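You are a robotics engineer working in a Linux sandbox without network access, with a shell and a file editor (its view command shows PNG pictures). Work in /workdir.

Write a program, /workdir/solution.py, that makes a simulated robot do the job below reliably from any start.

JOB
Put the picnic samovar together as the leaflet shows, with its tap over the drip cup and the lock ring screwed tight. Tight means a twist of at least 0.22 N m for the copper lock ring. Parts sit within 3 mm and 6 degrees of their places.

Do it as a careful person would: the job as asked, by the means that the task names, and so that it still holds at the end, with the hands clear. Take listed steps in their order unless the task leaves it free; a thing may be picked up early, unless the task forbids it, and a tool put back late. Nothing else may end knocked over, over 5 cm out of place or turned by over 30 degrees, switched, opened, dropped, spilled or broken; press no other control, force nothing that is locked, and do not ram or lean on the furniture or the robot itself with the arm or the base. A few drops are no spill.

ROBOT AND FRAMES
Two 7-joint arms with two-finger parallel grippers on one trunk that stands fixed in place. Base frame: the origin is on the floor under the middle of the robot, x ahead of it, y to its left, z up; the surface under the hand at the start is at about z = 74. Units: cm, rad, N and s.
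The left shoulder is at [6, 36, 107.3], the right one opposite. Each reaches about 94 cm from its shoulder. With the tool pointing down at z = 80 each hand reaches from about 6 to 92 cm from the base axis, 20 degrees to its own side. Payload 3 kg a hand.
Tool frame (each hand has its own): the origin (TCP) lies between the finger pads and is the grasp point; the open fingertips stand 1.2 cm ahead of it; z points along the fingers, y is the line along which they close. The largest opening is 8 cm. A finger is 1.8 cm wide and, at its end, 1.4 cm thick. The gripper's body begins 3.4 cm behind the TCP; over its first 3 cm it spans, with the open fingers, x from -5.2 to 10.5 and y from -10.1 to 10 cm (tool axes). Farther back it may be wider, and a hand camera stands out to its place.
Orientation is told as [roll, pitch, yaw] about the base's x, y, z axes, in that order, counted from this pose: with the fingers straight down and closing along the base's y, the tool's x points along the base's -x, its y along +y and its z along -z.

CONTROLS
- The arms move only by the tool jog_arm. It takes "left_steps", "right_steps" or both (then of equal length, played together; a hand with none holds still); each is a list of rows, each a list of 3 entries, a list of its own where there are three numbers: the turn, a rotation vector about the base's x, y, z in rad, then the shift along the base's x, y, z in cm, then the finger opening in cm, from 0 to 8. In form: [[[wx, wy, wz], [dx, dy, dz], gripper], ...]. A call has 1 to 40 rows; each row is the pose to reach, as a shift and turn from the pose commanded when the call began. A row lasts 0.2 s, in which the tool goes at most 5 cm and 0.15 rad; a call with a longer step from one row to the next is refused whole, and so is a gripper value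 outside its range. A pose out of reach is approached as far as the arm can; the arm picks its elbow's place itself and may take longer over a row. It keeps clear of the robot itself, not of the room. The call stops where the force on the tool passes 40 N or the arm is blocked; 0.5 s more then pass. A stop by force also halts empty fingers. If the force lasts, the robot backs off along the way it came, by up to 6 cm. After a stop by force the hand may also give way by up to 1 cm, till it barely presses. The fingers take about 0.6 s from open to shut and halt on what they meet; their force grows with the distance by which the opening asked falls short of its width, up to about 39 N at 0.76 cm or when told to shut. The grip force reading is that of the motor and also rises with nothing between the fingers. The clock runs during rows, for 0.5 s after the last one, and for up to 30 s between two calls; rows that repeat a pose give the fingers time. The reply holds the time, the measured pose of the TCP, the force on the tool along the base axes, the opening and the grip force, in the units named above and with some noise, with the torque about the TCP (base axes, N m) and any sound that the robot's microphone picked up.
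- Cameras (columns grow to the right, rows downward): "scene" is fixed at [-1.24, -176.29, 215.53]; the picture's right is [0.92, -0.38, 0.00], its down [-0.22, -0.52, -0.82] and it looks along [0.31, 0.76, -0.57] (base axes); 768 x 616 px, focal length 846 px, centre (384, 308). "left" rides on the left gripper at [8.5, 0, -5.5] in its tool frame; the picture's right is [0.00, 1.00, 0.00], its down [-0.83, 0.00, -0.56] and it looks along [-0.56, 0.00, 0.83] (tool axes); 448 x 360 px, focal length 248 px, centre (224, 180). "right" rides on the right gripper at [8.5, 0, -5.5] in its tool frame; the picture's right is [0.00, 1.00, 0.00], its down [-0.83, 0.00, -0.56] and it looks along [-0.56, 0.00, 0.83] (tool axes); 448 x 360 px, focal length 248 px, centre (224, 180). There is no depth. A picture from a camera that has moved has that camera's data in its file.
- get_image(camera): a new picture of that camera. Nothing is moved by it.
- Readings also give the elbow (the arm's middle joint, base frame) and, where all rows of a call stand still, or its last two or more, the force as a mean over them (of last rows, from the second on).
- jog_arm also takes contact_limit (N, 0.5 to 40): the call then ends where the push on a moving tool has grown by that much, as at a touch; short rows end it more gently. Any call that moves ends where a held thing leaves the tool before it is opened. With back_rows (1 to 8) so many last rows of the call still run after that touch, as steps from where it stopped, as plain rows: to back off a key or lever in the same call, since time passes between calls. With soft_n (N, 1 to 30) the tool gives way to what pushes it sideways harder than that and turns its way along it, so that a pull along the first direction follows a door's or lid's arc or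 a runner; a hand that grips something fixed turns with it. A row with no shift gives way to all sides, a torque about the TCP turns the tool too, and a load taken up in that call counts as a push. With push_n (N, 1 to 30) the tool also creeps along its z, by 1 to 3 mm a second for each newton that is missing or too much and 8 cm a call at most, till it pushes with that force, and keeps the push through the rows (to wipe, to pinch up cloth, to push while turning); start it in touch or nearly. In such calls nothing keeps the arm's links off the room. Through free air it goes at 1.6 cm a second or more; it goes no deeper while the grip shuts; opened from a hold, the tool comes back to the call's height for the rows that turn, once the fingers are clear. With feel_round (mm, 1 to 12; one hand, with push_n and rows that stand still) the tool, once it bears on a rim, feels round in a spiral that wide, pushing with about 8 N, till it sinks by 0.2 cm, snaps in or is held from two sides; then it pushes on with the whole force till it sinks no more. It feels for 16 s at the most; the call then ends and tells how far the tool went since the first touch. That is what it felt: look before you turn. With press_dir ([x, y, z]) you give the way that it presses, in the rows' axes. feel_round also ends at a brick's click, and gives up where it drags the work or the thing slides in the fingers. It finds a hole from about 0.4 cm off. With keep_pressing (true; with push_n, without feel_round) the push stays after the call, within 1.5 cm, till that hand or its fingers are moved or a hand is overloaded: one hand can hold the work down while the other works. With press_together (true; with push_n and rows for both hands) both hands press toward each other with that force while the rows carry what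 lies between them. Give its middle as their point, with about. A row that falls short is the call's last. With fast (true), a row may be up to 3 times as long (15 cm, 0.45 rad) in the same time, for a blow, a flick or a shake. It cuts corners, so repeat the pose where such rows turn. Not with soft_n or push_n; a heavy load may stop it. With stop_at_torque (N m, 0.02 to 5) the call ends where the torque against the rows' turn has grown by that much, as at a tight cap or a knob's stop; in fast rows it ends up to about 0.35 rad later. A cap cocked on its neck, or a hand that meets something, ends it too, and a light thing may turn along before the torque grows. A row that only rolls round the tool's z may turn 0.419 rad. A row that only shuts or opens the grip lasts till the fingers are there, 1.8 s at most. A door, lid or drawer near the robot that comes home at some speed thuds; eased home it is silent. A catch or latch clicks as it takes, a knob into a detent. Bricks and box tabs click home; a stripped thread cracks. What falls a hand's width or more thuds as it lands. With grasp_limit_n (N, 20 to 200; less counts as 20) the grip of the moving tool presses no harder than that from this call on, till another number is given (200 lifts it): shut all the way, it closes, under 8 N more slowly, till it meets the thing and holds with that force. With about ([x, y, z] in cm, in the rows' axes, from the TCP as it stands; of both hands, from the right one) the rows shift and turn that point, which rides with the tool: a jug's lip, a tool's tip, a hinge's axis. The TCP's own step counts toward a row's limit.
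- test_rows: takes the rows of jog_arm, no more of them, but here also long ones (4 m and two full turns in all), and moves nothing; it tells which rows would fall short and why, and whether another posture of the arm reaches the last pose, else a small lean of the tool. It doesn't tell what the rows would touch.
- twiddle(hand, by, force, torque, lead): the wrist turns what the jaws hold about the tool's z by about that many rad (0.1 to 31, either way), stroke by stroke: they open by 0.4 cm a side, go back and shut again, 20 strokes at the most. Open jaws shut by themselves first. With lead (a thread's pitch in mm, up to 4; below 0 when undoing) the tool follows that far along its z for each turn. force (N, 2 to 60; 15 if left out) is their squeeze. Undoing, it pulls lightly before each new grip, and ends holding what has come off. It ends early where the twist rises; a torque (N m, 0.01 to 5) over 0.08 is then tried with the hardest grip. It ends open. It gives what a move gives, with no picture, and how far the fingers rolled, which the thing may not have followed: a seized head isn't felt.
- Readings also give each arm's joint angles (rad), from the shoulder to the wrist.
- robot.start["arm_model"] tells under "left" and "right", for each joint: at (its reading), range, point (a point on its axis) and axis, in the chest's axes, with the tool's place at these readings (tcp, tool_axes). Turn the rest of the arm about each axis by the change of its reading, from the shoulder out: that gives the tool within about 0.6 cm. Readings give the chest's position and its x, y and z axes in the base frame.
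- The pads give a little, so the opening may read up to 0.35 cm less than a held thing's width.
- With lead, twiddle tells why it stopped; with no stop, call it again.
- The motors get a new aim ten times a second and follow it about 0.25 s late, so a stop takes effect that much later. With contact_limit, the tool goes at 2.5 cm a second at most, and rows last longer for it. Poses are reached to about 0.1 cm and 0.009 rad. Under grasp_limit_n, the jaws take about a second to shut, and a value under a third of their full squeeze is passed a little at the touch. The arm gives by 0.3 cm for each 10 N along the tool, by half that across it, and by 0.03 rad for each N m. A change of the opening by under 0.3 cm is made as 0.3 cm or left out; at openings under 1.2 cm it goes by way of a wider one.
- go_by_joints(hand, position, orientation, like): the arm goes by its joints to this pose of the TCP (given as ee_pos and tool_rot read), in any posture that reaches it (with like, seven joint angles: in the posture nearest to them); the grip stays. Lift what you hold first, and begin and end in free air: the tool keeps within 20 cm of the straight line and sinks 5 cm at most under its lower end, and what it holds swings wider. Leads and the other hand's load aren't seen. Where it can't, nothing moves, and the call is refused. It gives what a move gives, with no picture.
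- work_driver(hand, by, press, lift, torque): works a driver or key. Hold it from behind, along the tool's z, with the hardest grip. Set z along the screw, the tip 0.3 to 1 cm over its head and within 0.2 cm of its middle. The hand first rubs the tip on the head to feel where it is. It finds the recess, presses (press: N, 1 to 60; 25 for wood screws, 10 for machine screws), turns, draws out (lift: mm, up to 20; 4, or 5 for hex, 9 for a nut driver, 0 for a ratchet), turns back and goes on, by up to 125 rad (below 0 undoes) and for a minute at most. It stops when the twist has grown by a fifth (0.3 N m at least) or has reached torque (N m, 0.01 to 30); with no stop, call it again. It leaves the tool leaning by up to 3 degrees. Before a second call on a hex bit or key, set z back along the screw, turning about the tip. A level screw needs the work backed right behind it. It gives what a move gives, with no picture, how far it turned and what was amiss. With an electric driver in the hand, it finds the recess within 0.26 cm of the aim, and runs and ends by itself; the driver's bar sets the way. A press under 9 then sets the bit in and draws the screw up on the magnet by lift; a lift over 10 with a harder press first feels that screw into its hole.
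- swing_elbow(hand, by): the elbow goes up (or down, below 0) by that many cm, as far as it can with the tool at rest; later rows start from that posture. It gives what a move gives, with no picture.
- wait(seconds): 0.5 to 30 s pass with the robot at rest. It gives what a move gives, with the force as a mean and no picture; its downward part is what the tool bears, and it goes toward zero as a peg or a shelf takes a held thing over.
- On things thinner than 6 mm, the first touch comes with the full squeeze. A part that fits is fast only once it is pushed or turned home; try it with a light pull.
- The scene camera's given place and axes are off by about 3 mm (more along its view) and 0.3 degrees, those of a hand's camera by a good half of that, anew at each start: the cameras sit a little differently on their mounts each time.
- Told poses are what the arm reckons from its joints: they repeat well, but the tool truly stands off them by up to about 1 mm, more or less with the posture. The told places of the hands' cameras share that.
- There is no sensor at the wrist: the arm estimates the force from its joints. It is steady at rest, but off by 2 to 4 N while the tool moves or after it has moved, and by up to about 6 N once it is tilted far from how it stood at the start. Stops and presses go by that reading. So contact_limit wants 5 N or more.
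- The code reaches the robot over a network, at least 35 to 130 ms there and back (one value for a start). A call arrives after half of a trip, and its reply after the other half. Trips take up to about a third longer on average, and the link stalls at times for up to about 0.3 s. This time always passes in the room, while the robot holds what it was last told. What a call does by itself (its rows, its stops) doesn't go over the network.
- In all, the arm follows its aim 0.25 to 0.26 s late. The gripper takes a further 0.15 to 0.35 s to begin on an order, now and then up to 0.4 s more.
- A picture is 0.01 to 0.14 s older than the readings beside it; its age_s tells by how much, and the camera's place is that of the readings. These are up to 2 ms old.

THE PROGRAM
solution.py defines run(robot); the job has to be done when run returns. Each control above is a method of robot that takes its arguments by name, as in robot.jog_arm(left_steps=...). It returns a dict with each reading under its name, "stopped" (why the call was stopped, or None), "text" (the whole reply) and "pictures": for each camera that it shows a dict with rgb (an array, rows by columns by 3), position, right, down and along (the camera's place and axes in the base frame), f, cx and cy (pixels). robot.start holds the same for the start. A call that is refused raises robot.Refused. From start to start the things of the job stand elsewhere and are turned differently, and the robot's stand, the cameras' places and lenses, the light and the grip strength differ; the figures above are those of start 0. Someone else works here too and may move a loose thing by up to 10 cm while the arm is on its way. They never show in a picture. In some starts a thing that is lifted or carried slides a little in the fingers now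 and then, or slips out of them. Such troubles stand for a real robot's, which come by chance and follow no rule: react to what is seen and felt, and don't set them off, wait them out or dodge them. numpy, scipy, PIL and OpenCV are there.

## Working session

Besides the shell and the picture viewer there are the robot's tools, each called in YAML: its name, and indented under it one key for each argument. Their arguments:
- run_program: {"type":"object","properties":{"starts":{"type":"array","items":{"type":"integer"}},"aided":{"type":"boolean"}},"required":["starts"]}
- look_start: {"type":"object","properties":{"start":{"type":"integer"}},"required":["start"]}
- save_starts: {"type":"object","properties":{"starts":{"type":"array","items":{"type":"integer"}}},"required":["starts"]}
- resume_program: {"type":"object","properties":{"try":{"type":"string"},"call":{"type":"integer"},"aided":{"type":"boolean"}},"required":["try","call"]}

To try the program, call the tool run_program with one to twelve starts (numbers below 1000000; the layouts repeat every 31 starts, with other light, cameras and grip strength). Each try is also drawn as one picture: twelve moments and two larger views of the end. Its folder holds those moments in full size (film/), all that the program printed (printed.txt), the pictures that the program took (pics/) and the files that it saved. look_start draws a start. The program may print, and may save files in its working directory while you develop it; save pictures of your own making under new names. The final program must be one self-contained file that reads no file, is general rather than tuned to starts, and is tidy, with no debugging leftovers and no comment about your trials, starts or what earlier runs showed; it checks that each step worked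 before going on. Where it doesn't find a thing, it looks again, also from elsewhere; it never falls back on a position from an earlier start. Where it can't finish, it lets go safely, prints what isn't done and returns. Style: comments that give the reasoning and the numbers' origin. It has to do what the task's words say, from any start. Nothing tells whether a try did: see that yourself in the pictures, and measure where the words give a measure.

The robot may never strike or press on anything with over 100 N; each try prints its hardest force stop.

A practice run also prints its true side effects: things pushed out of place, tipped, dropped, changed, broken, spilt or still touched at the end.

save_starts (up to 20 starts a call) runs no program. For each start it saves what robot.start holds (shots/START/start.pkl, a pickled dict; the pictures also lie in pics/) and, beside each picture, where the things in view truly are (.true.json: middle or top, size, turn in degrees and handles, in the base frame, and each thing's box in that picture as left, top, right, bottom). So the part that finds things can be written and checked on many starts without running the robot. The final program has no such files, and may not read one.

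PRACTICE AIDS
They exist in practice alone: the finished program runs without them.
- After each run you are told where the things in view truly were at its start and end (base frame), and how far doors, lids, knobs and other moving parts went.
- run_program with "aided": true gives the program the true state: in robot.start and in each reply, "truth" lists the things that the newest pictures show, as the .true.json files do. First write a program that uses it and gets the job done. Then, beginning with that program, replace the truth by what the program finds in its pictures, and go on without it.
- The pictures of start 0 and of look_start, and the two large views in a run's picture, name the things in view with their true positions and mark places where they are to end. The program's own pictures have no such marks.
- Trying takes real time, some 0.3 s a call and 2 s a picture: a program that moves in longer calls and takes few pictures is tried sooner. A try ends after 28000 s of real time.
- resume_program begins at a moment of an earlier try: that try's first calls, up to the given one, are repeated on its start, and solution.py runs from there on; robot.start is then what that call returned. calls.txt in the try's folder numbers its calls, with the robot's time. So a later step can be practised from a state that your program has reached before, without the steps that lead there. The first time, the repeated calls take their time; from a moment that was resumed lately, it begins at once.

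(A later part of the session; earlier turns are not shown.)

```bash
cd /workdir && sed -n 1,330p src/g_job.py
```

```text
# ---------------------------------------------------------------- the job

SURE, DOUBTFUL = 0.42, 0.3  # supports: a part's true outline gets 0.5 to 0.9, a wrong one about CHANCE
# Places of the TCP, 30 cm over the table. The first three show all of it; the others look behind things.
LOOKOUTS = [(60, -32), (60, 30), (60, 1), (64, -52), (64, 52), (70, -16), (70, 16), (50, -12), (50, 12)]
TWIST = 0.37  # N m: the 0.22 asked for, and 2.5 times the noise of a difference of two readings
STROKE = 4.1  # rad of the wrist's 5.7, well clear of its stops
ASKEW = np.radians(3)  # a part turned by more is set right: half of what the task allows
TRIES = 7  # for each of the leaflet's steps


def shows_in_seat(name, seen):
    """An empty seat's own edges lend a part up to 0.33 of support. The grate, deep in shade, may get little more."""
    return seen.support > (DOUBTFUL if name == "grate" else SURE)


class Job:
    def __init__(self, robot):
        self.robot, self.table = robot, Table()
        self.arms = [Arm(robot, side, self.table.traces) for side in ("left", "right")]
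        self.site = None    # where the foot was last found to stand well
        self.tight = False  # whether the lock ring has taken its twist

    # ------------------------------------------------------------ getting about

    def travel(self, arm, goal, opening=None):
        """Straight up, across and straight down."""
        way = self.table.route(arm, goal, opening or arm.width)
        if way[0][2, 3] > arm.pose[2, 3] + 0.5:
            arm.move(way[0], step=2.0 if arm.held else 3.0, rest=0)
        arm.move(*way[1:], opening=opening, step=3.0 if arm.held else 4.0, rest=0)
        arm.move(goal, step=2.0)

    def park(self, arm):
        """Takes a hand back to its own side, off the table."""
        place = tool_at((46, 40 * arm.sign, TABLE + 31))
        if np.linalg.norm((place - arm.pose)[:3, 3]) > 3:
            self.travel(arm, place)
        if arm.swivelled:
            arm.unswivel()

    def other(self, arm):
        return self.arms[arm is self.arms[0]]

    def hover(self, name, plan):
        """Brings the open fingers 5 cm over a part, the other hand being out of the way."""
        self.park(self.other(plan.arm))
        pose = self.table.poses[name]
        place = hovering(name, pose, pose @ plan.grasp, plan.back)
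        self.travel(plan.arm, plan.arm.within_reach(place), opening=plan.opening)

    def view_from(self, tool, arm=None):
        """A view with the tool at that pose, or as near it as reach and room allow."""
        arm = arm or self.arms[int(tool[1, 3] < 0)]
        if abs(self.other(arm).pose[1, 3] - tool[1, 3]) < 45:
            self.park(self.other(arm))
        if arm.swivelled:
            self.park(arm)
        tool = arm.within_reach(tool)
        while clearance(skin_of([(PALM, tool), *fingers(tool, 8)], 1.0), self.table.obstacles()) < 2:
            tool = arm.within_reach(shifted(tool, (-0.5, 0, 1)))
        self.travel(arm, tool, opening=8)
        return arm.look()

    def front_view(self, arm):
        """A view from over the drip cup, which shows the foot, the tank and its tap together."""
        return self.view_from(self.table.poses["foot"] @ tool_at((-13, 0, 27)), arm)

    def circle(self, shape, pose, yaws=(-1.1, 0, 1.1)):
        """Close views of a thing from several sides; from this height it is in the middle of the picture."""
        return [self.view_from(tool_at(carry(pose, shape.middle) + UP * (7 + shape.radius), yaw)) for yaw in yaws]

    # ------------------------------------------------------------ finding things

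    def survey(self):
        """Looks over the whole table, from more and more places while something is missing."""
        table, wanted, views, searched = self.table, self.table.due(), [], 0
        trusted = set() if table.poses else set(PARTS)  # before anything has happened, all parts stand upright
        for x, y in LOOKOUTS:
            views.append(self.view_from(tool_at((x, y, TABLE + 30))))
            # The parts' heights go by the trays, so these have to be known first.
            if len(views) >= 3 and (searched or self.find_trays(views)):
                if not searched:
                    self.confirm(views)
                    trusted |= set(table.poses) - {wanted}
                self.find_parts(views, views[searched:])
                searched = len(views)
                if len(table.poses) == len(PARTS):
                    break
        if not searched:
            raise Mishap("the two trays are nowhere to be seen")
        if "foot" not in table.poses:
            raise Mishap("the foot is nowhere to be seen")
        for name in sorted(set(PARTS) - {"foot", *table.seated}, key=lambda name: -SHAPES[name].radius):
            if name not in trusted or name not in table.poses:
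                self.study(name, views)
        if wanted not in table.poses:
            raise Mishap(f"the {wanted} is nowhere to be seen")

    def find_trays(self, views):
        """Tells whether the views show both trays. Their rims are faint and partly hidden, so less support will do."""
        found = [search(view, TRAY, headings(TRAY, np.pi), Table().ground, []) for view in views]
        poses = self.table.trays + [pose for merit, pose in found if merit > DOUBTFUL]
        trays = []
        for seen in sorted((fit(views, TRAY, pose, resting(TRAY, pose, 0.4)) for pose in poses), key=weight)[::-1]:
            if seen.support > DOUBTFUL and all(np.linalg.norm((seen.pose - tray)[:2, 3]) > 26 for tray in trays):
                trays.append(at_height(seen.pose, TABLE))
        if len(trays) >= 2:
            self.table.trays = trays[:2]
        return len(trays) >= 2

    def confirm(self, views):
        """Finds the samovar again, and forgets the loose parts that are not where they were."""
        table = self.table
        if table.seated:
            shape, pose, others = table.samovar(), table.poses["foot"], table.things(*table.seated)
            seen = fit(views, shape, pose, resting(shape, pose, 0.4), others)
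            if seen.support < SURE:
                merit, pose = max((search(view, shape, headings(shape), table.ground, []) for view in views),
                                  key=lambda entry: entry[0])
                if merit > seen.support:
                    seen = fit(views, shape, pose, resting(shape, pose, 0.4), others)
            table.set("foot", at_height(seen.pose, TABLE))
        for name in table.loose():
            pose = table.traces[name] = table.poses.pop(name)
            seen = fit(views, SHAPES[name], pose, resting(SHAPES[name], pose, 0.2), table.things())
            if seen.support > SURE and seen.share > 0.3:
                table.poses[name] = at_height(seen.pose, pose[2, 3])

    def find_parts(self, views, fresh):
        """Searches the fresh views for missing parts that stand upright, and judges what it finds by all views."""
        table = self.table
        # The large parts come first, so that their edges can't be taken for the small ones'.
        for names in (("foot", "tank", "lid", "pot"), PARTS, PARTS):
            found, others = [], table.things()
            known = {*table.poses, *["key"] * len(table.stands)}  # the key can stand nowhere but in its stand
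            for name, view in itertools.product([name for name in names if name not in known], fresh):
                shape, span = (KEY_IN_STAND, np.pi) if name == "key" else (SHAPES[name], 2 * np.pi)
                merit, pose = search(view, shape, headings(shape, span), table.ground, others)
                if merit > SURE:
                    seen = fit(views, shape, pose, resting(shape, pose, 0.2), others)
                    found.append((merit + 2 * seen.support, name, table.grounded(name, seen.pose)))
            for _, name, pose in sorted(found, key=lambda entry: -entry[0]):
                if name not in table.poses and table.possible(name, pose):
                    table.poses[name] = pose
                    table.stands += [pose] * (name == "key")

    def study(self, name, views):
        """Looks closely at each place where a part may be, till it is found, lying in whatever way.

        These are: where it seems to stand, where it was last known, its seat, where the views show its colour."""
        table, shape = self.table, SHAPES[name]
        guesses = [table.poses.pop(name)] if name in table.poses else []
        if name in table.traces and not (guesses and apart(shape, guesses[0], table.traces[name]) < 2):
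            guesses.append(table.grounded(name, table.traces[name]))
        seat = table.seat(name) if name in table.begun() else None
        guesses += [seat] * (seat is not None)
        guesses += [frame(at - shape.middle) for at in stray_places(views, shape, table.ground, table.things())[:3]]
        for guess in guesses:
            close, middle, screens = self.circle(shape, guess), carry(guess, shape.middle), table.screens()
            if guess is seat:  # there it lies in front of the samovar, which must not be masked out
                poses = tumbled(close, shape, middle, lambda points: seat[2, 3], [])
            else:
                strays = stray_places(close, shape, table.ground, table.things())
                places = [middle] + [place for place in strays if np.linalg.norm(place - middle) < 12][:1]
                poses = [pose for place in places for pose in tumbled(close, shape, place, table.level, screens)]
            sightings = [fit(close, shape, pose, adrift(shape, 0.25), screens) for pose in (guess, *poses)]
            # Most parts land upright, and the dark drawer looks much the same upside down.
            for seen in sorted(sightings, key=lambda seen: -weight(seen) * (1 + 0.1 * (tilt_of(seen.pose) < TOPPLED))):
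                pose = table.settled(name, seen.pose)
                home = seat is not None and table.imagine(**{name: pose}).in_seat(name)
                if shows_in_seat(name, seen) if home else seen.support > SURE and table.possible(name, pose, screens):
                    table.poses[name] = pose
                    return

    def locate(self, name, views, slide, load=(), least=DOUBTFUL):
        """Measures a part anew, near where it was last seen. Standing, its height is known better than seen."""
        shape, pose = SHAPES[name], self.table.poses[name]
        toppled = self.table.toppled(name)
        seen = fit(views, shape, pose, adrift(shape, slide / 2) if toppled else resting(shape, pose, slide),
                   [*self.table.things(name), *load])
        if seen.share > 0.15:  # else it is too well hidden to tell anything
            if seen.support < least:
                raise Mishap(f"the {name} is not where it was")
            self.table.set(name, at_height(seen.pose, pose[2, 3]) if not toppled else seen.pose)
        return seen

    def recognise(self, name, view):
        """Makes sure from close by of what was seen from afar: which part it is, and which way it faces."""
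        table = self.table
        seen, others = self.locate(name, [view], 0.35), table.things(name)
        pose = table.poses[name]
        if name in table.seated or table.toppled(name):
            return seen
        if name in ("tank", "pot"):  # a tap in view is worth over 100 points; without it the headings tie
            table.poses[name] = at_height(righted(view, SHAPES[name], seen, others, 50).pose, pose[2, 3])
        for rival in LOOKALIKES * (name in LOOKALIKES):
            if rival != name and rival not in table.seated:
                better = fit([view], SHAPES[rival], pose, resting(SHAPES[rival], pose, 0.5), others)
                if better.support > seen.support + 0.15:
                    table.poses[rival] = table.grounded(rival, better.pose)
                    del table.poses[name]
                    raise Mishap(f"what was taken for the {name} is the {rival}")
        return seen

    def astray(self, view, names, least=CHANCE):
        """Those of the parts that should be in full view, and are not to be seen there."""
        def missed(name):
            shape, pose = SHAPES[name], self.table.poses[name]
            seen = fit([view], shape, pose, resting(shape, pose, 0.25), self.table.things(name))
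            return seen.share > 0.7 and seen.support < least

        return [name for name in names if missed(name)]

    def locate_held(self, arm, view):
        """Measures the held part anew. Between the pads it mostly slides along them and tips round their axis."""
        shape, expected = SHAPES[arm.held], arm.pose @ arm.grip
        firm, slid = (fit([view], shape, expected, spread, self.table.things(), about=arm.pose)
                      for spread in ([0.06, 0.04, 0.06, 0.005, 0.01, 0.01],
                                     [0.35, 0.05, 0.45, 0.2 / shape.radius, 0.1, 0.04]))
        # While it sits firmly, its height is known better from where it was taken than by sight.
        seen = firm._replace(pose=at_height(firm.pose, expected[2, 3]))
        if slid.support > firm.support + 0.06 or abs(firm.pose[2, 3] - expected[2, 3]) > 0.25:
            seen = slid
        if seen.support < DOUBTFUL:
            raise Mishap(f"the {arm.held} has shifted in the fingers")
        arm.grip = inverse(arm.pose) @ seen.pose

    # ------------------------------------------------------------ taking and placing

    def take(self, name, goal):
        """Grasps and lifts a part so that it can go to the goal, after moving aside what is in the way."""
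        table = self.table
        for _ in range(5):
            plan = table.plan(name, goal, self.arms)
            if not plan.arm:
                self.shift(*table.aside(name, goal, self.arms))
                continue
            self.hover(name, plan)
            expected = table.poses[name]
            seen = self.recognise(name, plan.arm.look())
            if apart(SHAPES[name], expected, table.poses[name]) < 1.0:
                self.grasp(name, plan, max(DOUBTFUL, 0.6 * seen.support))
                self.draw_out(plan.arm)
                return plan
        raise Mishap(f"the {name} can't be got at")

    def grasp(self, name, plan, least=DOUBTFUL):
        table, arm = self.table, plan.arm

        def over(height):
            return arm.within_reach(shifted(table.poses[name] @ plan.grasp, plan.back * height))

        # Someone may move the part at any time, so it is looked for again just over it and between the fingers.
        for height in (headroom(name, table.poses[name], over(0)) + 0.8, 0):
            if arm.feel(over(height), 8) and arm.pose[2, 3] > over(height + 0.25)[2, 3]:
                raise Mishap(f"the fingers met something over the {name}")
            view = arm.look()
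            self.locate(name, [view], 0.1, least=least if height else DOUBTFUL)
        if moved := self.astray(view, {"foot", *table.loose()}):
            raise Mishap(f"the {moved[0]} is not where it was")
        if np.linalg.norm((over(0) - arm.pose)[:3, 3]) > 0.15:
            arm.feel(over(0), 8)
        with contextlib.suppress(Mishap):  # a part that is jammed may set off a force stop, and yet be held
            arm.fingers_to(0)
        narrowest, widest = (plan.width - 0.3, plan.width + 0.3) if plan.usual else (0.2, plan.width + 0.5)
        if not narrowest < arm.width < widest:
            arm.fingers_to(plan.opening)
            raise Mishap(f"the fingers missed the {name}")
        pose = table.poses[name]
        arm.held, arm.grip, arm.source = name, inverse(arm.pose) @ pose, (pose, arm.pose, plan.opening)
        arm.grip[1, 3] -= (arm.grip @ plan.grasp)[1, 3]  # closing has drawn it to the middle between the pads
        if name not in table.seated:
            del table.poses[name]

    def draw_out(self, arm):
        """Raises the held part slowly out of whatever it stands in: the key's stand is 1.2 cm deep."""
        if arm.held == "drawer":  # it can't rise while it is part way in its slot
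            seat = self.table.seat("drawer")
            x, y, _ = (inverse(seat) @ arm.pose @ arm.grip)[:3, 3] - PARTS["drawer"].entry
            if abs(x) < 1 and 0 < y < 8:
                arm.move(shifted(arm.pose, -y * seat[:3, 1]), step=0.5, rest=0)
        arm.move(arm.within_reach(shifted(arm.pose, UP * 1.5)), step=0.7, rest=0)
        if (slide := self.table.way_out(arm)).any():  # from under a handle, say; nor is it to be put back there
            arm.move(arm.within_reach(shifted(arm.pose, slide)), step=0.7, rest=0)
            home, tool, opening = arm.source
            arm.source = shifted(home, slide), shifted(tool, slide), opening

    def let_go(self, arm, z):
        """Opens the fingers and draws them up; the part settles at that height, and upright if it nearly is."""
        name, pose = arm.held, arm.pose @ arm.grip
        room = headroom(name, pose, arm.pose)
        self.table.set(name, upright(*pose[:2, 3], z, heading_of(pose)) if tilt_of(pose) < 0.4 else at_height(pose, z))
        arm.held = None
        arm.fingers_to(arm.source[2])
        arm.move(shifted(arm.pose, UP * 0.5), arm.within_reach(shifted(arm.pose, UP * (room + 4))), step=1.5)

    def set_down(self, arm, tool, z):
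        """Lowers the held part with the tool at that pose, till the ground bears it."""
        arm.move(arm.within_reach(shifted(tool, UP * 1.2)), step=0.7)
        arm.feel(arm.within_reach(shifted(tool, UP * -0.6)), 12 if arm.held == "foot" else 6)  # the foot weighs 13 N
        self.let_go(arm, z)

    def tool_for(self, arm, goal, planned):
        """The tool's pose that gives the held part that pose; the planned one where it can't make up for a tip."""
        tool, others = goal @ inverse(arm.grip), self.table.things(arm.held)
        if self.table.awkwardness(arm, tool, arm.width, others, 2) < np.inf and arm.can_follow(shifted(tool, UP)):
            return tool
        return planned

    def shift(self, name, spot):
        """Moves a part to another place on the table; a toppled one, with no place given, to where it can stand."""
        table, plan = self.table, self.take(name, spot)
        arm, tool = plan.arm, plan.goal @ inverse(plan.arm.grip)
        if name == "foot":  # it stays between the trays, and passes over their rims at this height
            arm.move(arm.within_reach(shifted(tool, UP * 2.0)), step=1.0)
        else:
            self.travel(arm, arm.within_reach(shifted(tool, UP * 2.5)))
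            with contextlib.suppress(Mishap):
                self.locate_held(arm, arm.look())
                tool = self.tool_for(arm, plan.goal, tool)
        self.set_down(arm, tool, plan.goal[2, 3])
        if not plan.usual:
            table.traces[name] = table.poses.pop(name)
            self.study(name, [])
            if name not in table.poses:
                raise Mishap(f"the {name} has rolled away")

    def put_back(self, arm):
        """Sets the held part down where it came from."""
```

```bash
cd /workdir && sed -n 330,693p src/g_job.py
```

```text
        """Sets the held part down where it came from."""
        home, tool, _ = arm.source
        if arm.held not in self.table.seated:
            self.draw_out(arm)
            tool = self.tool_for(arm, home, tool)
            self.travel(arm, arm.within_reach(shifted(tool, UP * 2.5)))
        self.set_down(arm, tool, home[2, 3])

    def put(self, arm, goal):
        """Brings the held part into its seat, measuring both anew on the way down."""
        table, name, part = self.table, arm.held, PARTS[arm.held]
        inward, views = -unit(part.entry), []
        spin = upright(0, 0, 0, heading_of(goal) - heading_of(table.seat(name)))
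        # A part that stops on its seat's rim is short by the entry's whole depth; heights are known to 0.15 cm.
        home = np.clip(np.linalg.norm(part.entry) / 3, 0.2, 0.3)
        # The drawer is slid in 0.08 cm over its floor, which is half of its play.
        start, lift = (0.4 * UP, 0 * UP) if part.entry[2] else (0.08 * UP, 0.08 * UP)

        def tool(offset):
            return table.seat(name) @ frame(offset) @ spin @ inverse(arm.grip)

        def way():
            return table.seat(name)[:3, :3] @ inward

        def is_home():
            return (tool(0 * UP) - arm.pose)[:3, 3] @ way() < home

        def measure(slide):
            views.append(arm.look())
            self.locate_held(arm, views[-1])
            self.locate(part.on, views[-2:], slide, [(SHAPES[name], arm.pose @ arm.grip)])

        self.travel(arm, arm.within_reach(tool(part.entry + 3.5 * UP)))
        measure(0.2)
        for attempt in range(3):
            arm.move(tool(part.entry + 0.9 * UP), step=1.0)
            measure(0.08)
            arm.move(tool(part.entry + start), step=0.5)
            for limit in (6, 10):
                arm.feel(tool(0.6 * inward + lift), limit)
                if is_home():
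                    return
            if attempt:
                arm.move(arm.pose, rest=3, push_n=10, feel_round=3, press_dir=way().tolist())
                if is_home():
                    return
            arm.move(tool(part.entry + start), step=0.7, rest=0)
        raise Mishap(f"the {name} does not go into its seat")

    # ------------------------------------------------------------ the leaflet's steps

    def sight_in_seat(self, name, views, depth=0.0):
        """The pose in which the views show a part that should be in its seat, or that much deeper."""
        table, shape = self.table, SHAPES[name]
        self.locate(PARTS[name].on, views, 0.1)
        expected = upright(*(table.seat(name)[:3, 3] - depth * UP), heading_of(table.poses[name]))
        spread = [0.15, 0.15, 0.15, 0.02, 0.02, 1e-4 if shape.round else 0.4 / shape.radius]
        # Any jolt of the tank may spin the key, and a push of under 1 N at the tap turns the tank.
        spins = {"key": ANY[:12], "tank": np.arange(-2, 3) * 0.1}.get(name, ONE)
        seen = max((fit(views, shape, expected @ upright(0, 0, 0, spin), spread, table.things(name)) for spin in spins),
                   key=weight)
        if not shows_in_seat(name, seen):
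            raise Mishap(f"the {name} is not to be seen in its seat")
        return seen.pose

    def check_seat(self, name, views):
        """Makes sure that a part sits in its seat; tells by how much it is turned there."""
        table = self.table
        pose = self.sight_in_seat(name, views)
        if not table.imagine(**{name: pose}).in_seat(name):
            table.poses[name] = pose
            raise Mishap(f"the {name} sits off its seat")
        table.set(name, upright(*pose[:2, 3], table.seat(name)[2, 3], heading_of(pose)))
        return heading_of(table.off_seat(name))

    def square(self, name, look):
        """Checks a part in the views that look() gives, and turns it in its seat while it is askew."""
        for turns_left in (3, 2, 1, 0):
            askew = self.check_seat(name, look())
            if abs(askew) < ASKEW * (1 if turns_left else 2):
                return
            if turns_left:
                self.turn_back(name, askew)
        raise Mishap(f"the {name} stays askew")

    def turn_back(self, name, askew):
        table = self.table
        if name == "tank" and "ring" in table.seated:  # which covers the chimney
            with self.tank_squared():
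                return
        plan = table.plan(name, table.poses[name], self.arms)
        if plan.arm:
            self.hover(name, plan)
            self.grasp(name, plan)
            axis = frame((plan.arm.pose @ plan.arm.grip)[:3, 3])
            plan.arm.move(axis @ upright(0, 0, 0, -askew) @ inverse(axis) @ plan.arm.pose, step=0.5)
            self.let_go(plan.arm, table.seat(name)[2, 3])
        elif name == "key":
            self.sweep_key(np.sign(askew))

    def sweep_key(self, side):
        """Brings round a key that is turned by over 0.7 rad, where the palm would meet the tank in grasping it.

        The shut fingertips pass 0.85 cm in front of its axis, toward that side, and take the bow's front edge
        along till it is within 0.5 rad of square. At this lean their corner is 1.33 cm ahead of the TCP."""
        table = self.table
        start, end = (table.seat("key") @ tool_at((-0.85 - 1.33, side * y, 4.6), pitch=-0.45) for y in (-3, 1))
        arm = min(self.arms, key=lambda arm: table.awkwardness(arm, start, 0, table.things(), 0))
        self.park(self.other(arm))
        self.travel(arm, start @ frame((0, 0, -4)), opening=0)
        for pose in (start, end):
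            if arm.feel(pose):
                raise Mishap("the fingers met something beside the key")
        arm.move(end @ frame((0, 0, -4)), step=1.5)

    def inspect(self, name, arm):
        """The key's thin bow shows its heading only from the side; the tank's shows best beside the foot's."""
        if name == "key":
            self.square(name, lambda: self.circle(SHAPES[name], self.table.poses[name], (-1, 1)))
        elif name == "tank":
            self.square(name, lambda: [self.front_view(arm)])
        elif name == "pot":
            self.square(name, lambda: self.circle(SHAPES[name], self.table.poses[name], [0]))
        else:
            self.check_seat(name, [arm.look()] if arm else self.circle(SHAPES[name], self.table.poses[name], [0]))

    def stand_foot(self):
        """Shifts the foot, if it stands where the hands would lack room or reach."""
        table = self.table
        if self.site is None or apart(SHAPES["foot"], self.site, table.poses["foot"]) > 1.5:
            site = table.site(self.arms)
            if not table.imagine(set(table.loose()) - {"foot"}).plan("foot", site, self.arms).arm:
                self.draw_foot(site)
                site = table.site(self.arms)
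            if apart(SHAPES["foot"], site, table.poses["foot"]) > 0.5:
                self.shift("foot", site)
                arm = min(self.arms, key=lambda arm: np.linalg.norm((arm.pose - site)[:2, 3]))
                self.locate("foot", [self.front_view(arm)], 0.3)
            self.site = table.poses["foot"]

    def draw_foot(self, site):
        """Slides a foot whose socket is out of reach lengthwise toward its site, the fingertips in the cup's ring."""
        table = self.table
        length = min(-(inverse(table.poses["foot"]) @ site)[0, 3], 11)
        if length < 2 or "cup" in table.seated:
            return

        def tool(lean, height):
            tips = table.seat("cup")[:3, 3] + UP * (height + 0.9 * abs(np.sin(lean)))
            return tool_at(tips, 0, lean) @ frame((0, 0, -1.2))

        arm, lean = min(itertools.product(self.arms, LEANS), key=lambda way: 10 * abs(way[1])
                        + table.awkwardness(way[0], tool(way[1], 1), 0, table.things(), 4))
        self.park(self.other(arm))
        self.travel(arm, arm.within_reach(tool(lean, 5)), opening=0)
        self.locate("foot", [arm.look()], 0.3)
        arm.move(tool(lean, 1), step=1.0)
        arm.feel(tool(lean, -0.5))
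        # Without the push the arm's give would lift the fingertips out of the ring, in which they have 1 cm of play.
        pull = -table.poses["foot"][:3, 0]
        arm.move(shifted(arm.pose, length * pull), step=0.3, push_n=6)
        table.poses["foot"] = shifted(table.poses["foot"], (length - 1) * pull)
        self.survey()

    def stand_up(self, name):
        """Sets a toppled part upright. One that lies upside down needs a first round to get onto its side."""
        for _ in range(4):
            if not self.table.toppled(name):
                return
            self.shift(name, None)
        raise Mishap(f"the {name} won't stand up")

    def assemble(self, name):
        table, arm = self.table, None
        if name not in table.poses:
            self.survey()
        if "tank" not in table.seated:  # till then the foot can still be taken by its socket
            self.stand_foot()
        if name != "foot":
            if not (table.in_seat(name) and (name == "key" or abs(heading_of(table.off_seat(name))) < 0.3)):
                if name != "key":  # which hardly stands by itself, and goes from where it lies into the tap
                    self.stand_up(name)
                plan = self.take(name, table.seat(name))
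                arm = plan.arm
                self.put(arm, plan.goal)
                self.let_go(arm, table.seat(name)[2, 3])
            self.inspect(name, arm)
        table.seated.append(name)

    def hold_tank(self, arm, grasp, ahead):
        """Turns the tank by the handle on this arm's side till its tap is over the cup, or that many rad past it.

        The fingers then stay 0.2 cm off the handle's ends. So they bar the tank from turning, but don't strain
        it in its socket, from which it would come free with a jolt."""
        table = self.table
        self.travel(arm, table.poses["tank"] @ grasp @ frame((0, 0, -6)), opening=8)
        self.locate("tank", [arm.look()], 0.25)
        tool = table.poses["tank"] @ grasp
        arm.move(tool @ frame((0, 0, -3)), step=1.5, rest=0)
        if arm.feel(tool, 8) and np.linalg.norm((tool - arm.pose)[:3, 3]) > 0.6:
            raise Mishap("the fingers met something at the tank's handle")
        arm.fingers_to(HANDLE_LENGTH - 0.36)  # which presses with about 19 N
        if abs(arm.width - HANDLE_LENGTH) > 0.2:
            raise Mishap("the fingers missed the tank's handle")
        square = upright(*table.poses["tank"][:3, 3], heading_of(table.poses["foot"]) + ahead)
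        arm.move(square @ grasp, step=0.3)
        table.set("tank", square)
        arm.fingers_to(HANDLE_LENGTH + 0.45)

    @contextlib.contextmanager
    def tank_squared(self, ahead=0.0):
        """Has one hand square the tank and keep it so; gives the arm that is left for the ring, and the holding one."""
        cost, arm, holder, handle = self.table.plan_twist(self.arms)
        if cost == np.inf:
            raise Mishap("the hands have no room at the tank")
        self.park(arm)
        try:
            self.hold_tank(holder, handle, ahead)
            yield arm, holder
        finally:
            holder.fingers_to(8)
            holder.move(holder.pose @ frame((0, 0, -6)), step=1.5, rest=0)
            self.park(holder)

    def twist(self, arm):
        """Winds the ring a little farther and lets go; tells by how much the wrist's torque fell with that."""
        arm.move(arm.pose @ upright(0, 0, 0, 0.08), step=0.3, rest=3)  # half of it takes up the give of arms and pads
        wound = arm.torque[2]
        arm.fingers_to(6.5)
        return wound - arm.torque[2]

    def screw(self, arm, holder):
        """Turns the ring down in strokes of the wrist, till it takes the twist.

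        The lid is a hard stop, and a fast stroke into it would jolt the loose parts out of their seats. So the
        last rad is slow, and the grip so light that the pads slip by 0.7 N m. The torque that the joints
        tell is off by up to 0.3 N m in motion, so a stop only counts once twist() has borne it out at rest."""
        table, lead, start = self.table, RING_PITCH / (2 * np.pi), 0
        first = arm.bearing(table.poses["ring"]) + arm.sign * np.mean(arm.TWIST) + STROKE / 2

        def tool(angle, height=0.0):
            return tool_at(table.poses["ring"][:3, 3] + PARTS["ring"].hold + UP * height, first - angle)

        self.travel(arm, arm.within_reach(tool(0, 6)), opening=7.5)
        try:
            self.locate("ring", [arm.look()], 0.1, holder.things())
            arm.move(tool(0, 2), step=1.5)
            arm.feel(tool(0), 8)
            for squeeze in [20] * 12 + [200] * 6:  # the thread's three turns take six strokes; 200 is no limit
                arm.move(arm.pose, opening=0, rest=2, grasp_limit_n=squeeze)
                if abs(arm.width - PARTS["ring"].width) > 0.35:
                    raise Mishap("the fingers missed the lock ring")
                left = (table.poses["ring"][2, 3] - table.seat("ring")[2, 3] + RING_TRAVEL) / lead
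                fast = left > 1.5
                angles = np.linspace(start, min(STROKE, start + left - 1) if fast else STROKE, 5)[1:]
                pace = dict(step=10, fast=True, stop_at_torque=0.5) if fast else dict(step=1.3, stop_at_torque=0.25)
                stopped = arm.move(*(tool(angle, -lead * (angle - start)) for angle in angles), **pace)
                tight = stopped and self.twist(arm) > TWIST
                end = first - arm.angles(arm.pose)[0]
                table.poses["ring"] = shifted(table.poses["ring"], -UP * lead * min(end - start, left))
                if tight:
                    return
                if (start := end) > STROKE - 0.5:
                    arm.fingers_to(7.5)
                    arm.move(*(tool(angle) for angle in np.linspace(end, 0, 5)[1:]), step=4.5)
                    start = 0
            raise Mishap("the lock ring does not come tight")
        finally:
            arm.move(arm.pose, opening=7.5, rest=2, grasp_limit_n=200)
            arm.move(shifted(arm.pose, UP * 0.5), arm.within_reach(shifted(arm.pose, UP * 6)), step=1.5)

    def tighten(self):
        """Screws the ring down with one hand, while the other keeps the tank from turning along."""
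        table = self.table
        self.check_seat("tank", [self.front_view(None)])
        # The twist will take the tank back by 0.06 rad: its handle's play between the fingers, and the arm's give.
        with self.tank_squared(ahead=0.06) as (arm, holder):
            self.screw(arm, holder)
        if self.sight_in_seat("ring", [arm.look()], RING_TRAVEL)[2, 3] > table.seat("ring")[2, 3] - RING_TRAVEL / 2:
            raise Mishap("the lock ring has not come down on the lid")
        self.tight = True
        self.recheck_tap()

    def recheck_tap(self):
        """Whatever shakes the tank may turn it, or jolt its key round or out."""
        self.inspect("tank", None)
        self.table.reopen("key")

    def review(self):
        """A last look at the whole samovar with the hand well clear of it; in doubt, from both sides too."""
        doubted = PARTS
        for yaw in (0, 0.6, -0.6):
            side = self.table.poses["foot"] @ upright(0, 0, 0, yaw)
            doubted = self.astray(self.view_from(side @ tool_at((-25, 0, 28), pitch=-0.5)), doubted, DOUBTFUL)
            if not doubted:
                return
        raise Mishap(f"the {doubted[0]} is no longer to be seen in its seat")

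    # ------------------------------------------------------------ the whole

    def free_hands(self):
        """Sets down what a hand still holds, if need be right where it is, and raises the hands off the work."""
        for arm in self.arms:
            with contextlib.suppress(Mishap):
                if arm.held:
                    self.put_back(arm)
            if arm.held:
                arm.held = None
                with contextlib.suppress(Mishap):
                    arm.feel(at_height(arm.pose, TABLE))
                arm.fingers_to(min(arm.width + 2, 8))
            with contextlib.suppress(Mishap):
                rise = np.clip(TABLE + 30 - arm.pose[2, 3], 0, 12)
                arm.move(shifted(arm.pose, UP * min(rise, 1)), arm.within_reach(shifted(arm.pose, UP * rise)), step=2.0)

    def take_stock(self):
        """Looks round after a mishap, and opens the steps of those parts again that a falling one may have knocked."""
        table = self.table
        self.survey()
        name = table.due()
        if name in ("pot", "cover") and np.linalg.norm(table.off_seat(name)[:3, 3]) > 4:
            table.reopen(PARTS[name].on)
        if "tank" not in table.seated:
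            table.reopen("cup")
        elif self.tight:
            self.recheck_tap()

    def open_steps(self):
        """The leaflet's steps that are still to do, as (words, method)."""
        for name in PARTS:
            if name not in self.table.seated:
                yield f"placing the {name}", functools.partial(self.assemble, name)
            if name == "ring" and not self.tight:
                yield "tightening the lock ring", self.tighten

    def run(self):
        """Does the first open step till none is left. After a mishap it frees the hands and takes stock first."""
        mishaps, unsure = collections.Counter(), False
        while steps := list(self.open_steps()):
            words, step = steps[0]
            try:
                (self.take_stock if unsure else step)()
                unsure = False
            except (Mishap, self.robot.Refused) as mishap:
                mishaps[words] += 1
                if mishaps[words] == TRIES:
                    raise
                print(f"{mishap}; trying again")
                self.free_hands()
                unsure = True
        self.review()


def run(robot):
    job = Job(robot)
    try:
        job.run()
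    except Exception as trouble:  # whatever it is, the hands have to let go safely
        undone = ", ".join(words for words, _ in job.open_steps()) or "the last check"
        print(f"Not done: {undone} ({trouble})")
        with contextlib.suppress(Mishap, robot.Refused):
            job.free_hands()
            for arm in job.arms:
                job.park(arm)
```

```bash
cd /workdir && sed -n 140,333p solution.py; cat dev/build.sh; ls dev | head -80
```

```text
    def _distance(self, local):
        if self.table is None:
            self._make_table()
        x, y, z = local[..., 0], local[..., 1], local[..., 2]
        a, b = (np.hypot(x, y), z) if self.span is None else (x, y)
        a, b = (a - self.origin[0]) / self.CELL + 0.5, (b - self.origin[1]) / self.CELL + 0.5
        i, j = np.clip(a, 0, self.table.shape[0] - 1), np.clip(b, 0, self.table.shape[1] - 1)
        gap = self.table[i.astype(int), j.astype(int)] + 0.7 * self.CELL * np.hypot(a - i, b - j)
        if self.span is not None:
            gap = np.maximum(gap, np.maximum(self.span[0] - z, z - self.span[1]))
        return gap

    def distance(self, points):
        """Signed distance of points in the part's frame, below zero inside."""
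        return self._distance(carry(inverse(self.pose), points))

    def hides(self, points, eye):
        """Which of the points lie behind this solid, seen from the eye."""
        back = inverse(self.pose)
        start, eye = carry(back, points), carry(back, eye)
        way = unit(eye - start) + 1e-9
        limits = (self.box[:, None] - start) / way
        # The first 0.1 cm are skipped, as an edge point lies on its own solid.
        enter = np.maximum(limits.min(0).max(1), 0.1)
        leave = np.minimum(limits.max(0).min(1), np.linalg.norm(eye - start, axis=1))
        hidden = np.zeros(len(start), bool)
        hit = np.flatnonzero(leave > enter)
        if len(hit):
            length = (leave - enter)[hit]
            steps = enter[hit, None] + length[:, None] * np.linspace(0, 1, int(length.max() / 0.15) + 3)
            along = start[hit, None] + steps[..., None] * way[hit, None]
            hidden[hit] = self._distance(along).min(1) < -0.05
        return hidden

    def _line(self, a, b, profile):
        count = max(1, int(round(np.linalg.norm(b - a) / self.SPACING)))
        points = a + (np.arange(count)[:, None] + 0.5) / count * (b - a)
        return points, np.tile(unit(b - a), (count, 1)), np.full(count, profile)

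    def _spun_edges(self, eye):
        reach, bearing = max(np.hypot(*eye[:2]), 1e-6), np.arctan2(eye[1], eye[0])
        for k, (r, z) in enumerate(self.corners):
            if r > 0:
                count = max(12, int(2 * np.pi * r / self.SPACING))
                angle = np.arange(count) * 2 * np.pi / count
                out = reach * np.cos(angle - bearing) - r
                one, two = (n[0] * out + n[1] * (eye[2] - z) > 0 for n in self.normals[[k - 1, k]])
                keep = (one != two) | (one & self.sharp[k])
                c, s = np.cos(angle[keep]), np.sin(angle[keep])
                yield np.c_[r * c, r * s, z + 0 * c], np.c_[-s, c, 0 * c], (one != two)[keep]
            # A cone's flank shows its profile where the line of sight grazes it.
            (nr, nz), (r2, z2) = self.normals[k], self.corners[k] + self.sides[k]
            if nr > 0.05 and abs(graze := (r - nz * (eye[2] - z) / nr) / reach) < 1:
                for angle in bearing + np.arccos(graze) * np.array([-1, 1]):
                    c, s = np.cos(angle), np.sin(angle)
                    yield self._line(np.array([r * c, r * s, z]), np.array([r2 * c, r2 * s, z2]), True)

    def _pulled_edges(self, eye):
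        front = ((eye[:2] - self.corners) * self.normals).sum(1) > 0
        ends = (self.span[0], eye[2] < self.span[0]), (self.span[1], eye[2] > self.span[1])
        for k, corner in enumerate(self.corners):
            for z, seen in ends:
                if seen or front[k]:
                    yield self._line(np.r_[corner, z], np.r_[corner + self.sides[k], z], seen != front[k])
            if front[k] != front[k - 1] or (front[k] and self.sharp[k]):
                yield self._line(np.r_[corner, self.span[0]], np.r_[corner, self.span[1]], front[k] != front[k - 1])

    def edges(self, eye):
        """Points, directions and in-profile flags of the edges that face the eye."""
        eye = carry(inverse(self.pose), eye)
        pieces = list(self._spun_edges(eye) if self.span is None else self._pulled_edges(eye))
        if not pieces:
            return np.zeros((0, 3)), np.zeros((0, 3)), np.zeros(0, bool)
        points, ways, profile = (np.concatenate(column) for column in zip(*pieces))
        return carry(self.pose, points), ways @ self.pose[:3, :3].T, profile

    @functools.cache
    def skin(self, spacing):
        """Points spread over the surface, with their outward normals."""
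        points, normals = [], []
        for corner, side, normal in zip(self.corners, self.sides, self.normals):
            count = int(np.linalg.norm(side) / spacing) + 1
            for a, b in corner + np.arange(count)[:, None] / count * side:
                if self.span is None:
                    angle = np.linspace(0, 2 * np.pi, int(2 * np.pi * a / spacing) + 1, endpoint=False)
                    c, s = np.cos(angle), np.sin(angle)
                    points.append(np.c_[a * c, a * s, b + 0 * c])
                    normals.append(np.c_[normal[0] * c, normal[0] * s, normal[1] + 0 * c])
                else:
                    z = np.linspace(*self.span, int((self.span[1] - self.span[0]) / spacing) + 2)
                    points.append(np.c_[a + 0 * z, b + 0 * z, z])
                    normals.append(np.tile([*normal, 0], (len(z), 1)))
        if self.span is not None:
            grid = np.array(list(itertools.product(
                *(np.arange(low + spacing / 2, high, spacing) for low, high in self.box.T[:2])))).reshape(-1, 2)
            for z, side in zip(self.span, (-1, 1)):
                face = np.c_[grid, np.full(len(grid), z)]
                points.append(face[self._distance(face) <= 1e-6])
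                normals.append(np.tile(UP * side, (len(points[-1]), 1)))
        return carry(self.pose, np.concatenate(points)), np.concatenate(normals) @ self.pose[:3, :3].T


def spun(outline, colour, x=0.0):
    return Solid(outline, pose=frame((x, 0, 0)), colour=colour)


def block(x, y, z, colour=None):
    return Solid([(x[0], y[0]), (x[1], y[0]), (x[1], y[1]), (x[0], y[1])], z, colour=colour)


def slab(outline, x, colour=None):
    """An outline in (y, z), pulled along x."""
    return Solid(outline, x, frame(axes=np.roll(np.eye(3), 1, 0)), colour)


def tube(path, radius, colour):
    """Round rods from point to point."""
    rods = []
    for a, b in zip(np.array(path[:-1], float), np.array(path[1:], float)):
        length = np.linalg.norm(b - a)
        axes = Rotation.align_vectors([b - a], [UP])[0].as_matrix()
        rods.append(Solid([(0, 0), (radius, 0), (radius, length), (0, length)], pose=frame(a, axes), colour=colour))
    return rods


def mirrored(half):
    """An outline from its half with y >= 0."""
    return half + [(x, -y) for x, y in half[::-1] if y > 0]


class Shape:
    """A rigid thing made of solids."""
    SIDE_STEP = (0.35, 0.2)  # rad; the outline hardly changes within half of that

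    def __init__(self, *solids):
        self.solids = solids
        ends = np.concatenate([carry(s.pose, list(itertools.product(*s.box.T))) for s in solids])
        self.middle = (ends.min(0) + ends.max(0)) / 2
        self.radius, self.top = np.linalg.norm(ends - self.middle, axis=1).max(), ends[:, 2].max()
        self.round = all(s.span is None and np.allclose(s.pose, np.eye(4)) for s in solids)

    @staticmethod
    def joined(things):
        """One shape of several (shape, pose)."""
        solids = [(copy.copy(solid), pose) for shape, pose in things for solid in shape.solids]
        for solid, pose in solids:
            solid.pose = pose @ solid.pose
        return Shape(*(solid for solid, _ in solids))

    def distance(self, points):
        return np.min([solid.distance(points) for solid in self.solids], 0)

    def hides(self, points, eye):
        way = unit(points - eye)
        grazing = np.linalg.norm(np.cross(way, self.middle - eye), axis=1) < self.radius
        hidden = np.zeros(len(points), bool)
        for solid in self.solids * bool(grazing.any()):
            rest = grazing & ~hidden
            hidden[rest] = solid.hides(points[rest], eye)
        return hidden

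    def edges(self, eye):
        points, ways, profile = (np.concatenate(c) for c in zip(*(s.edges(eye) for s in self.solids)))
        seen = ~self.hides(points, eye)
        return points[seen], ways[seen], profile[seen]

    def side_of(self, eyes):
        """From which side each eye sees the shape, in steps of SIDE_STEP round it and up."""
        x, y, z = (eyes - self.middle).T
        return np.rint(np.c_[np.arctan2(y, x), np.arctan2(z, np.hypot(x, y))] / self.SIDE_STEP).astype(int)

    @functools.cache
    def outline_from(self, side):
        """A few of the edge points seen from that side, at the 35 cm of a view over the table."""
        bearing, rise = np.multiply(side, self.SIDE_STEP)
        way = np.array([np.cos(bearing) * np.cos(rise), np.sin(bearing) * np.cos(rise), np.sin(rise)])
        points, ways, _ = self.edges(self.middle + 35 * way)
        every = int(self.radius / 2.5) + 1
        return points[::every], ways[::every]

    @functools.cache
    def sketch_from(self, side):
        """The same as one array, with an equal count of points from every side."""
        outline = np.array(self.outline_from(side))
        return outline[:, np.linspace(0, outline.shape[1] - 1, 64).astype(int)]

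    @functools.cache
    def skin(self, spacing=0.5):
        """Points spread over the surface, their normals and their materials."""
        skins = [solid.skin(spacing) for solid in self.solids]
        colours = [s.colour for s, (points, _) in zip(self.solids, skins) for _ in points]
        return (*(np.concatenate(column) for column in zip(*skins)), np.array(colours))


#!/bin/bash
cd /workdir; cat src/*.py > dev/core.py
if [ "$1" = final ]; then cp dev/core.py solution.py; else cat dev/core.py dev/tail.py > solution.py; fi
python3 -m pyflakes dev/core.py 2>/dev/null; python3 -c "import ast;ast.parse(open('solution.py').read())"
a.png
b.png
ba.py
body.py
build.sh
c.png
cal005.pkl
calib_feat.py
core.py
cov.sh
data.py
drop.py
ed.py
exp10.py
exp_cage.py
exp_lib.py
fit.pkl
fitdims.py
jolts.py
key14.npy
key34.npy
lg.sh
lib0.py
m1.txt
m2.txt
mkdrop.py
mkresume.py
mktank.py
mm.sh
mock.py
mont.py
pads.py
rect.py
sh.py
site0.npy
site11.npy
site12.npy
site13.npy
site2.npy
site3.npy
site4.npy
site5.npy
site6.npy
site7.npy
site8.npy
site9.npy
solution_keep.py
solution_v1_10of11.py
spy.py
src_ctx11
src_ctx12
src_ctx4
src_ctx7
src_ctx8
src_v1
sup.py
sv.py
t.py
t1.py
t2.py
t3.py
t4.py
t5.py
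tail.py
tankdrop.py
taside.py
tcover.py
tkey.py
tplan.py
tsearch.py
tstay.py
x1.py
xh.py
```

```bash
cd /workdir && cat dev/tail.py | cut -c1-200; ls runs | grep -v _start | head; grep -c "look " runs/062_start*/log.txt; free -g; nproc
```

```text
# ======== development instrumentation (not part of the final program)
import pickle, time, traceback
np.set_printoptions(suppress=True, precision=2, linewidth=220)
_LOG = open("log.txt", "w"); _SHOTS = []; _SPY = []; _TRUTH = {}; _T0 = time.time(); _ST = {"t": 0, "n": 0}
_NAMES={'samovar foot':'foot','ash drawer':'drawer','samovar tank':'tank','iron grate':'grate','samovar ring lid':'lid','tap key':'key','brass drip cup':'cup','samovar crown':'crown','blue china cover
_OFF={'foot':(4.18,0),'drawer':(0,-1.87),'tank':(2.87,0),'pot':(0,-0.2)}
def _log(*a): print(f"[{_ST['n']:3d} {_ST['t']:5.0f}]", *a, file=_LOG, flush=True)
def _truth(r):
    for o in r.get("truth") or []:
        if o["name"] in _NAMES:
            n=_NAMES[o["name"]]; _TRUTH[n]=(upright(o['centre'][0],o['centre'][1],o['foot_top_z'][0],np.radians(o['yaw']+90))@frame((*_OFF.get(n,(0,0)),0)),o['tilt'],_ST['n'])
def _p(pose): return f"{pose[:3,3]} h{np.degrees(heading_of(pose)):.1f} t{np.degrees(tilt_of(pose)):.1f}"
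class _Robot:
    def __init__(s, r): s._r = r; s.start = r.start; s.Refused = r.Refused
    def __getattr__(s, k):
        f = getattr(s._r, k)
        def call(**kw):
            r = f(**kw); _ST["n"] += 1; _ST["t"] = r.get("time", _ST["t"]); _truth(r)
            if k == "test_rows": _log("  test", r["text"][:90].replace("\n", " "))
            elif k != "get_image":
                h = kw.get("hand") or ("left" if "left_steps" in kw else "right")
                extra = [l for l in r["text"].split("\n") if l and not l.startswith(("left", "right", "chest", "time", "stopped"))]
                _log(" ", k[:4], h[0], len(kw.get(h + "_steps", [])), {a: b for a, b in kw.items() if "steps" not in a and a != "hand"} or "", r[h + "_ee_pos"], r[h + "_tool_rot"], "F", r[h + "_contac
            return r
        return call
_look = Arm.look
def _mylook(self):
    got = {}; real = self.robot
    class Tap:
        def get_image(_, **kw): got["r"] = real.get_image(**kw); return got["r"]
    self.robot = Tap(); v = _look(self); self.robot = real
    v.index = len(_SHOTS)
    _SHOTS.append(dict(picture=got["r"]["pictures"][self.side], cam=self.side, tool=self.pose.copy(), width=self.width, mount=np.median(self.mounts or [np.zeros(3)], 0), held=self.held, grip=None if s
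    _log("  look", v.index, self.side); return v
Arm.look = _mylook
_fit = fit; _QUIET = [0]; _WATCH = []
def fit(views, shape, expected, spread, others=(), about=None):
    seen = _fit(views, shape, expected, spread, others, about)
    if _WATCH and seen.share > 0.2: _WATCH.append(f"{next(n for n, s in SHAPES.items() if s is shape)}:{seen.support:.2f}/{seen.share:.1f}")
    if not _QUIET[0]:
        n = next((n for n, s in SHAPES.items() if s is shape), "tray" if shape is TRAY else "key" if shape is KEY_IN_STAND else "stack")
        t = _TRUTH.get(n); e = f"ERR {seen.pose[:3,3]-t[0][:3,3]} h{np.degrees(wrap(heading_of(seen.pose)-heading_of(t[0])))*(not shape.round):.1f} tt{t[1]}" if t and t[2] >= _ST["n"] - 1 else ""
        _log(f"    fit {n}{'*' if about is not None else ''} {[v.index for v in views]} s{spread[0]} sup {seen.support:.2f} sh {seen.share:.2f} n{seen.length} {_p(seen.pose)} d{(seen.pose-expected)[:3
        _SHOTS[views[-1].index]["fits"].append((n, seen.pose, seen.support))
    return seen
def _quiet(f):
    def g(*a, **k):
        _QUIET[0] += 1
        try: r = f(*a, **k)
        finally: _QUIET[0] -= 1
        if f.__name__ == "search" and r[0] > 0.3: _log("    search", next((n for n, s in SHAPES.items() if s is a[1]), "?"), a[0].index, f"{r[0]:.2f}", _p(r[1]))
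        return r
    return g
search = _quiet(search); righted = _quiet(righted)
def _wrap(cls, name, show=None):
    f = getattr(cls, name)
    def g(self, *a, **k):
        if not show: _log(name.upper(), *[x if isinstance(x, str) else getattr(x, "side", "") for x in a])
        try: r = f(self, *a, **k)
        except Mishap as e: _log("MISHAP in", name, e); raise
        if show: _log(name.upper(), show(a, r))
        return r
    setattr(cls, name, g)
for _n in "survey grasp put let_go put_back hold_tank draw_foot take_stock turn_back tighten shift inspect stand_up sweep_key review free_hands".split(): _wrap(Job, _n)
_wrap(Job, "check_seat", lambda a, r: f"{a[0]} off {_JOB[0].table.off_seat(a[0])[:3,3]} askew {np.degrees(r):.1f}")
_study = Job.study
def _mystudy(self, name, views):
    _log("STUDY", name); t0 = time.time(); _study(self, name, views); p = self.table.poses.get(name); t = _TRUTH.get(name)
    _log("STUDIED", name, "NOT FOUND" if p is None else _p(p), f"{time.time()-t0:.0f}s", "TRUE", t and (t[0][:3,3], t[1], t[2]))
Job.study = _mystudy
_watch = Job.astray
def _mywatch(self, view, *a):
    _QUIET[0] += 1; _WATCH[:] = [1]
    try: return _watch(self, view, *a)
    finally: _QUIET[0] -= 1; _log("    watch", *_WATCH[1:]); _WATCH[:] = []
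Job.astray = _mywatch
_plan = Table.plan
def _myplan(self, name, seat, arms, **k):
    r = _plan(self, name, seat, arms, **k)
    if self is _JOB[0].table: _log(f"PLAN {name} cost {r[0]:.1f} {r[1].side} grasp {r[1].angles(self.poses[name]@r[2])} w{r.width} put {r[1].angles(r.goal@r[2])} goal {_p(r.goal)}" if r[1] else f"PLAN
    return r
Table.plan = _myplan
_wrap(Table, "aside", lambda a, r: r[0] + ("" if r[1] is None else _p(r[1])))
_wrap(Job, "twist", lambda a, r: round(r, 2))
_wrap(Table, "site", lambda a, r: _p(r))
_wrap(Table, "way_out", lambda a, r: r)
_JOB = [None]; _init = Job.__init__
def _myinit(self, robot): _JOB[0] = self; _init(self, robot)
Job.__init__ = _myinit
_jrun = Job.run
def _myjrun(self):
    try: _jrun(self)
    except Mishap: raise
    except Exception: traceback.print_exc(file=_LOG); print(traceback.format_exc()[-600:]); raise
Job.run = _myjrun
_run = run
def run(robot):
    _truth(robot.start)
    try: _run(_Robot(robot))
    except Exception: traceback.print_exc(file=_LOG); print(traceback.format_exc()[-600:])
    _log("END", round(time.time() - _T0), "s real"); pickle.dump(_SHOTS, open("shots.pkl", "wb")); print("calls", _ST["n"], "time", _ST["t"], "pictures", len(_SHOTS))
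runs/062_start51/log.txt:120
runs/062_start52/log.txt:85
runs/062_start53/log.txt:187
runs/062_start54/log.txt:101
runs/062_start55/log.txt:149
runs/062_start56/log.txt:174
runs/062_start57/log.txt:178
runs/062_start58/log.txt:125
runs/062_start59/log.txt:172
runs/062_start60/log.txt:113
               total        used        free      shared  buff/cache   available
Mem:               3           0           3           0           0           3
Swap:              0           0           0
2
```

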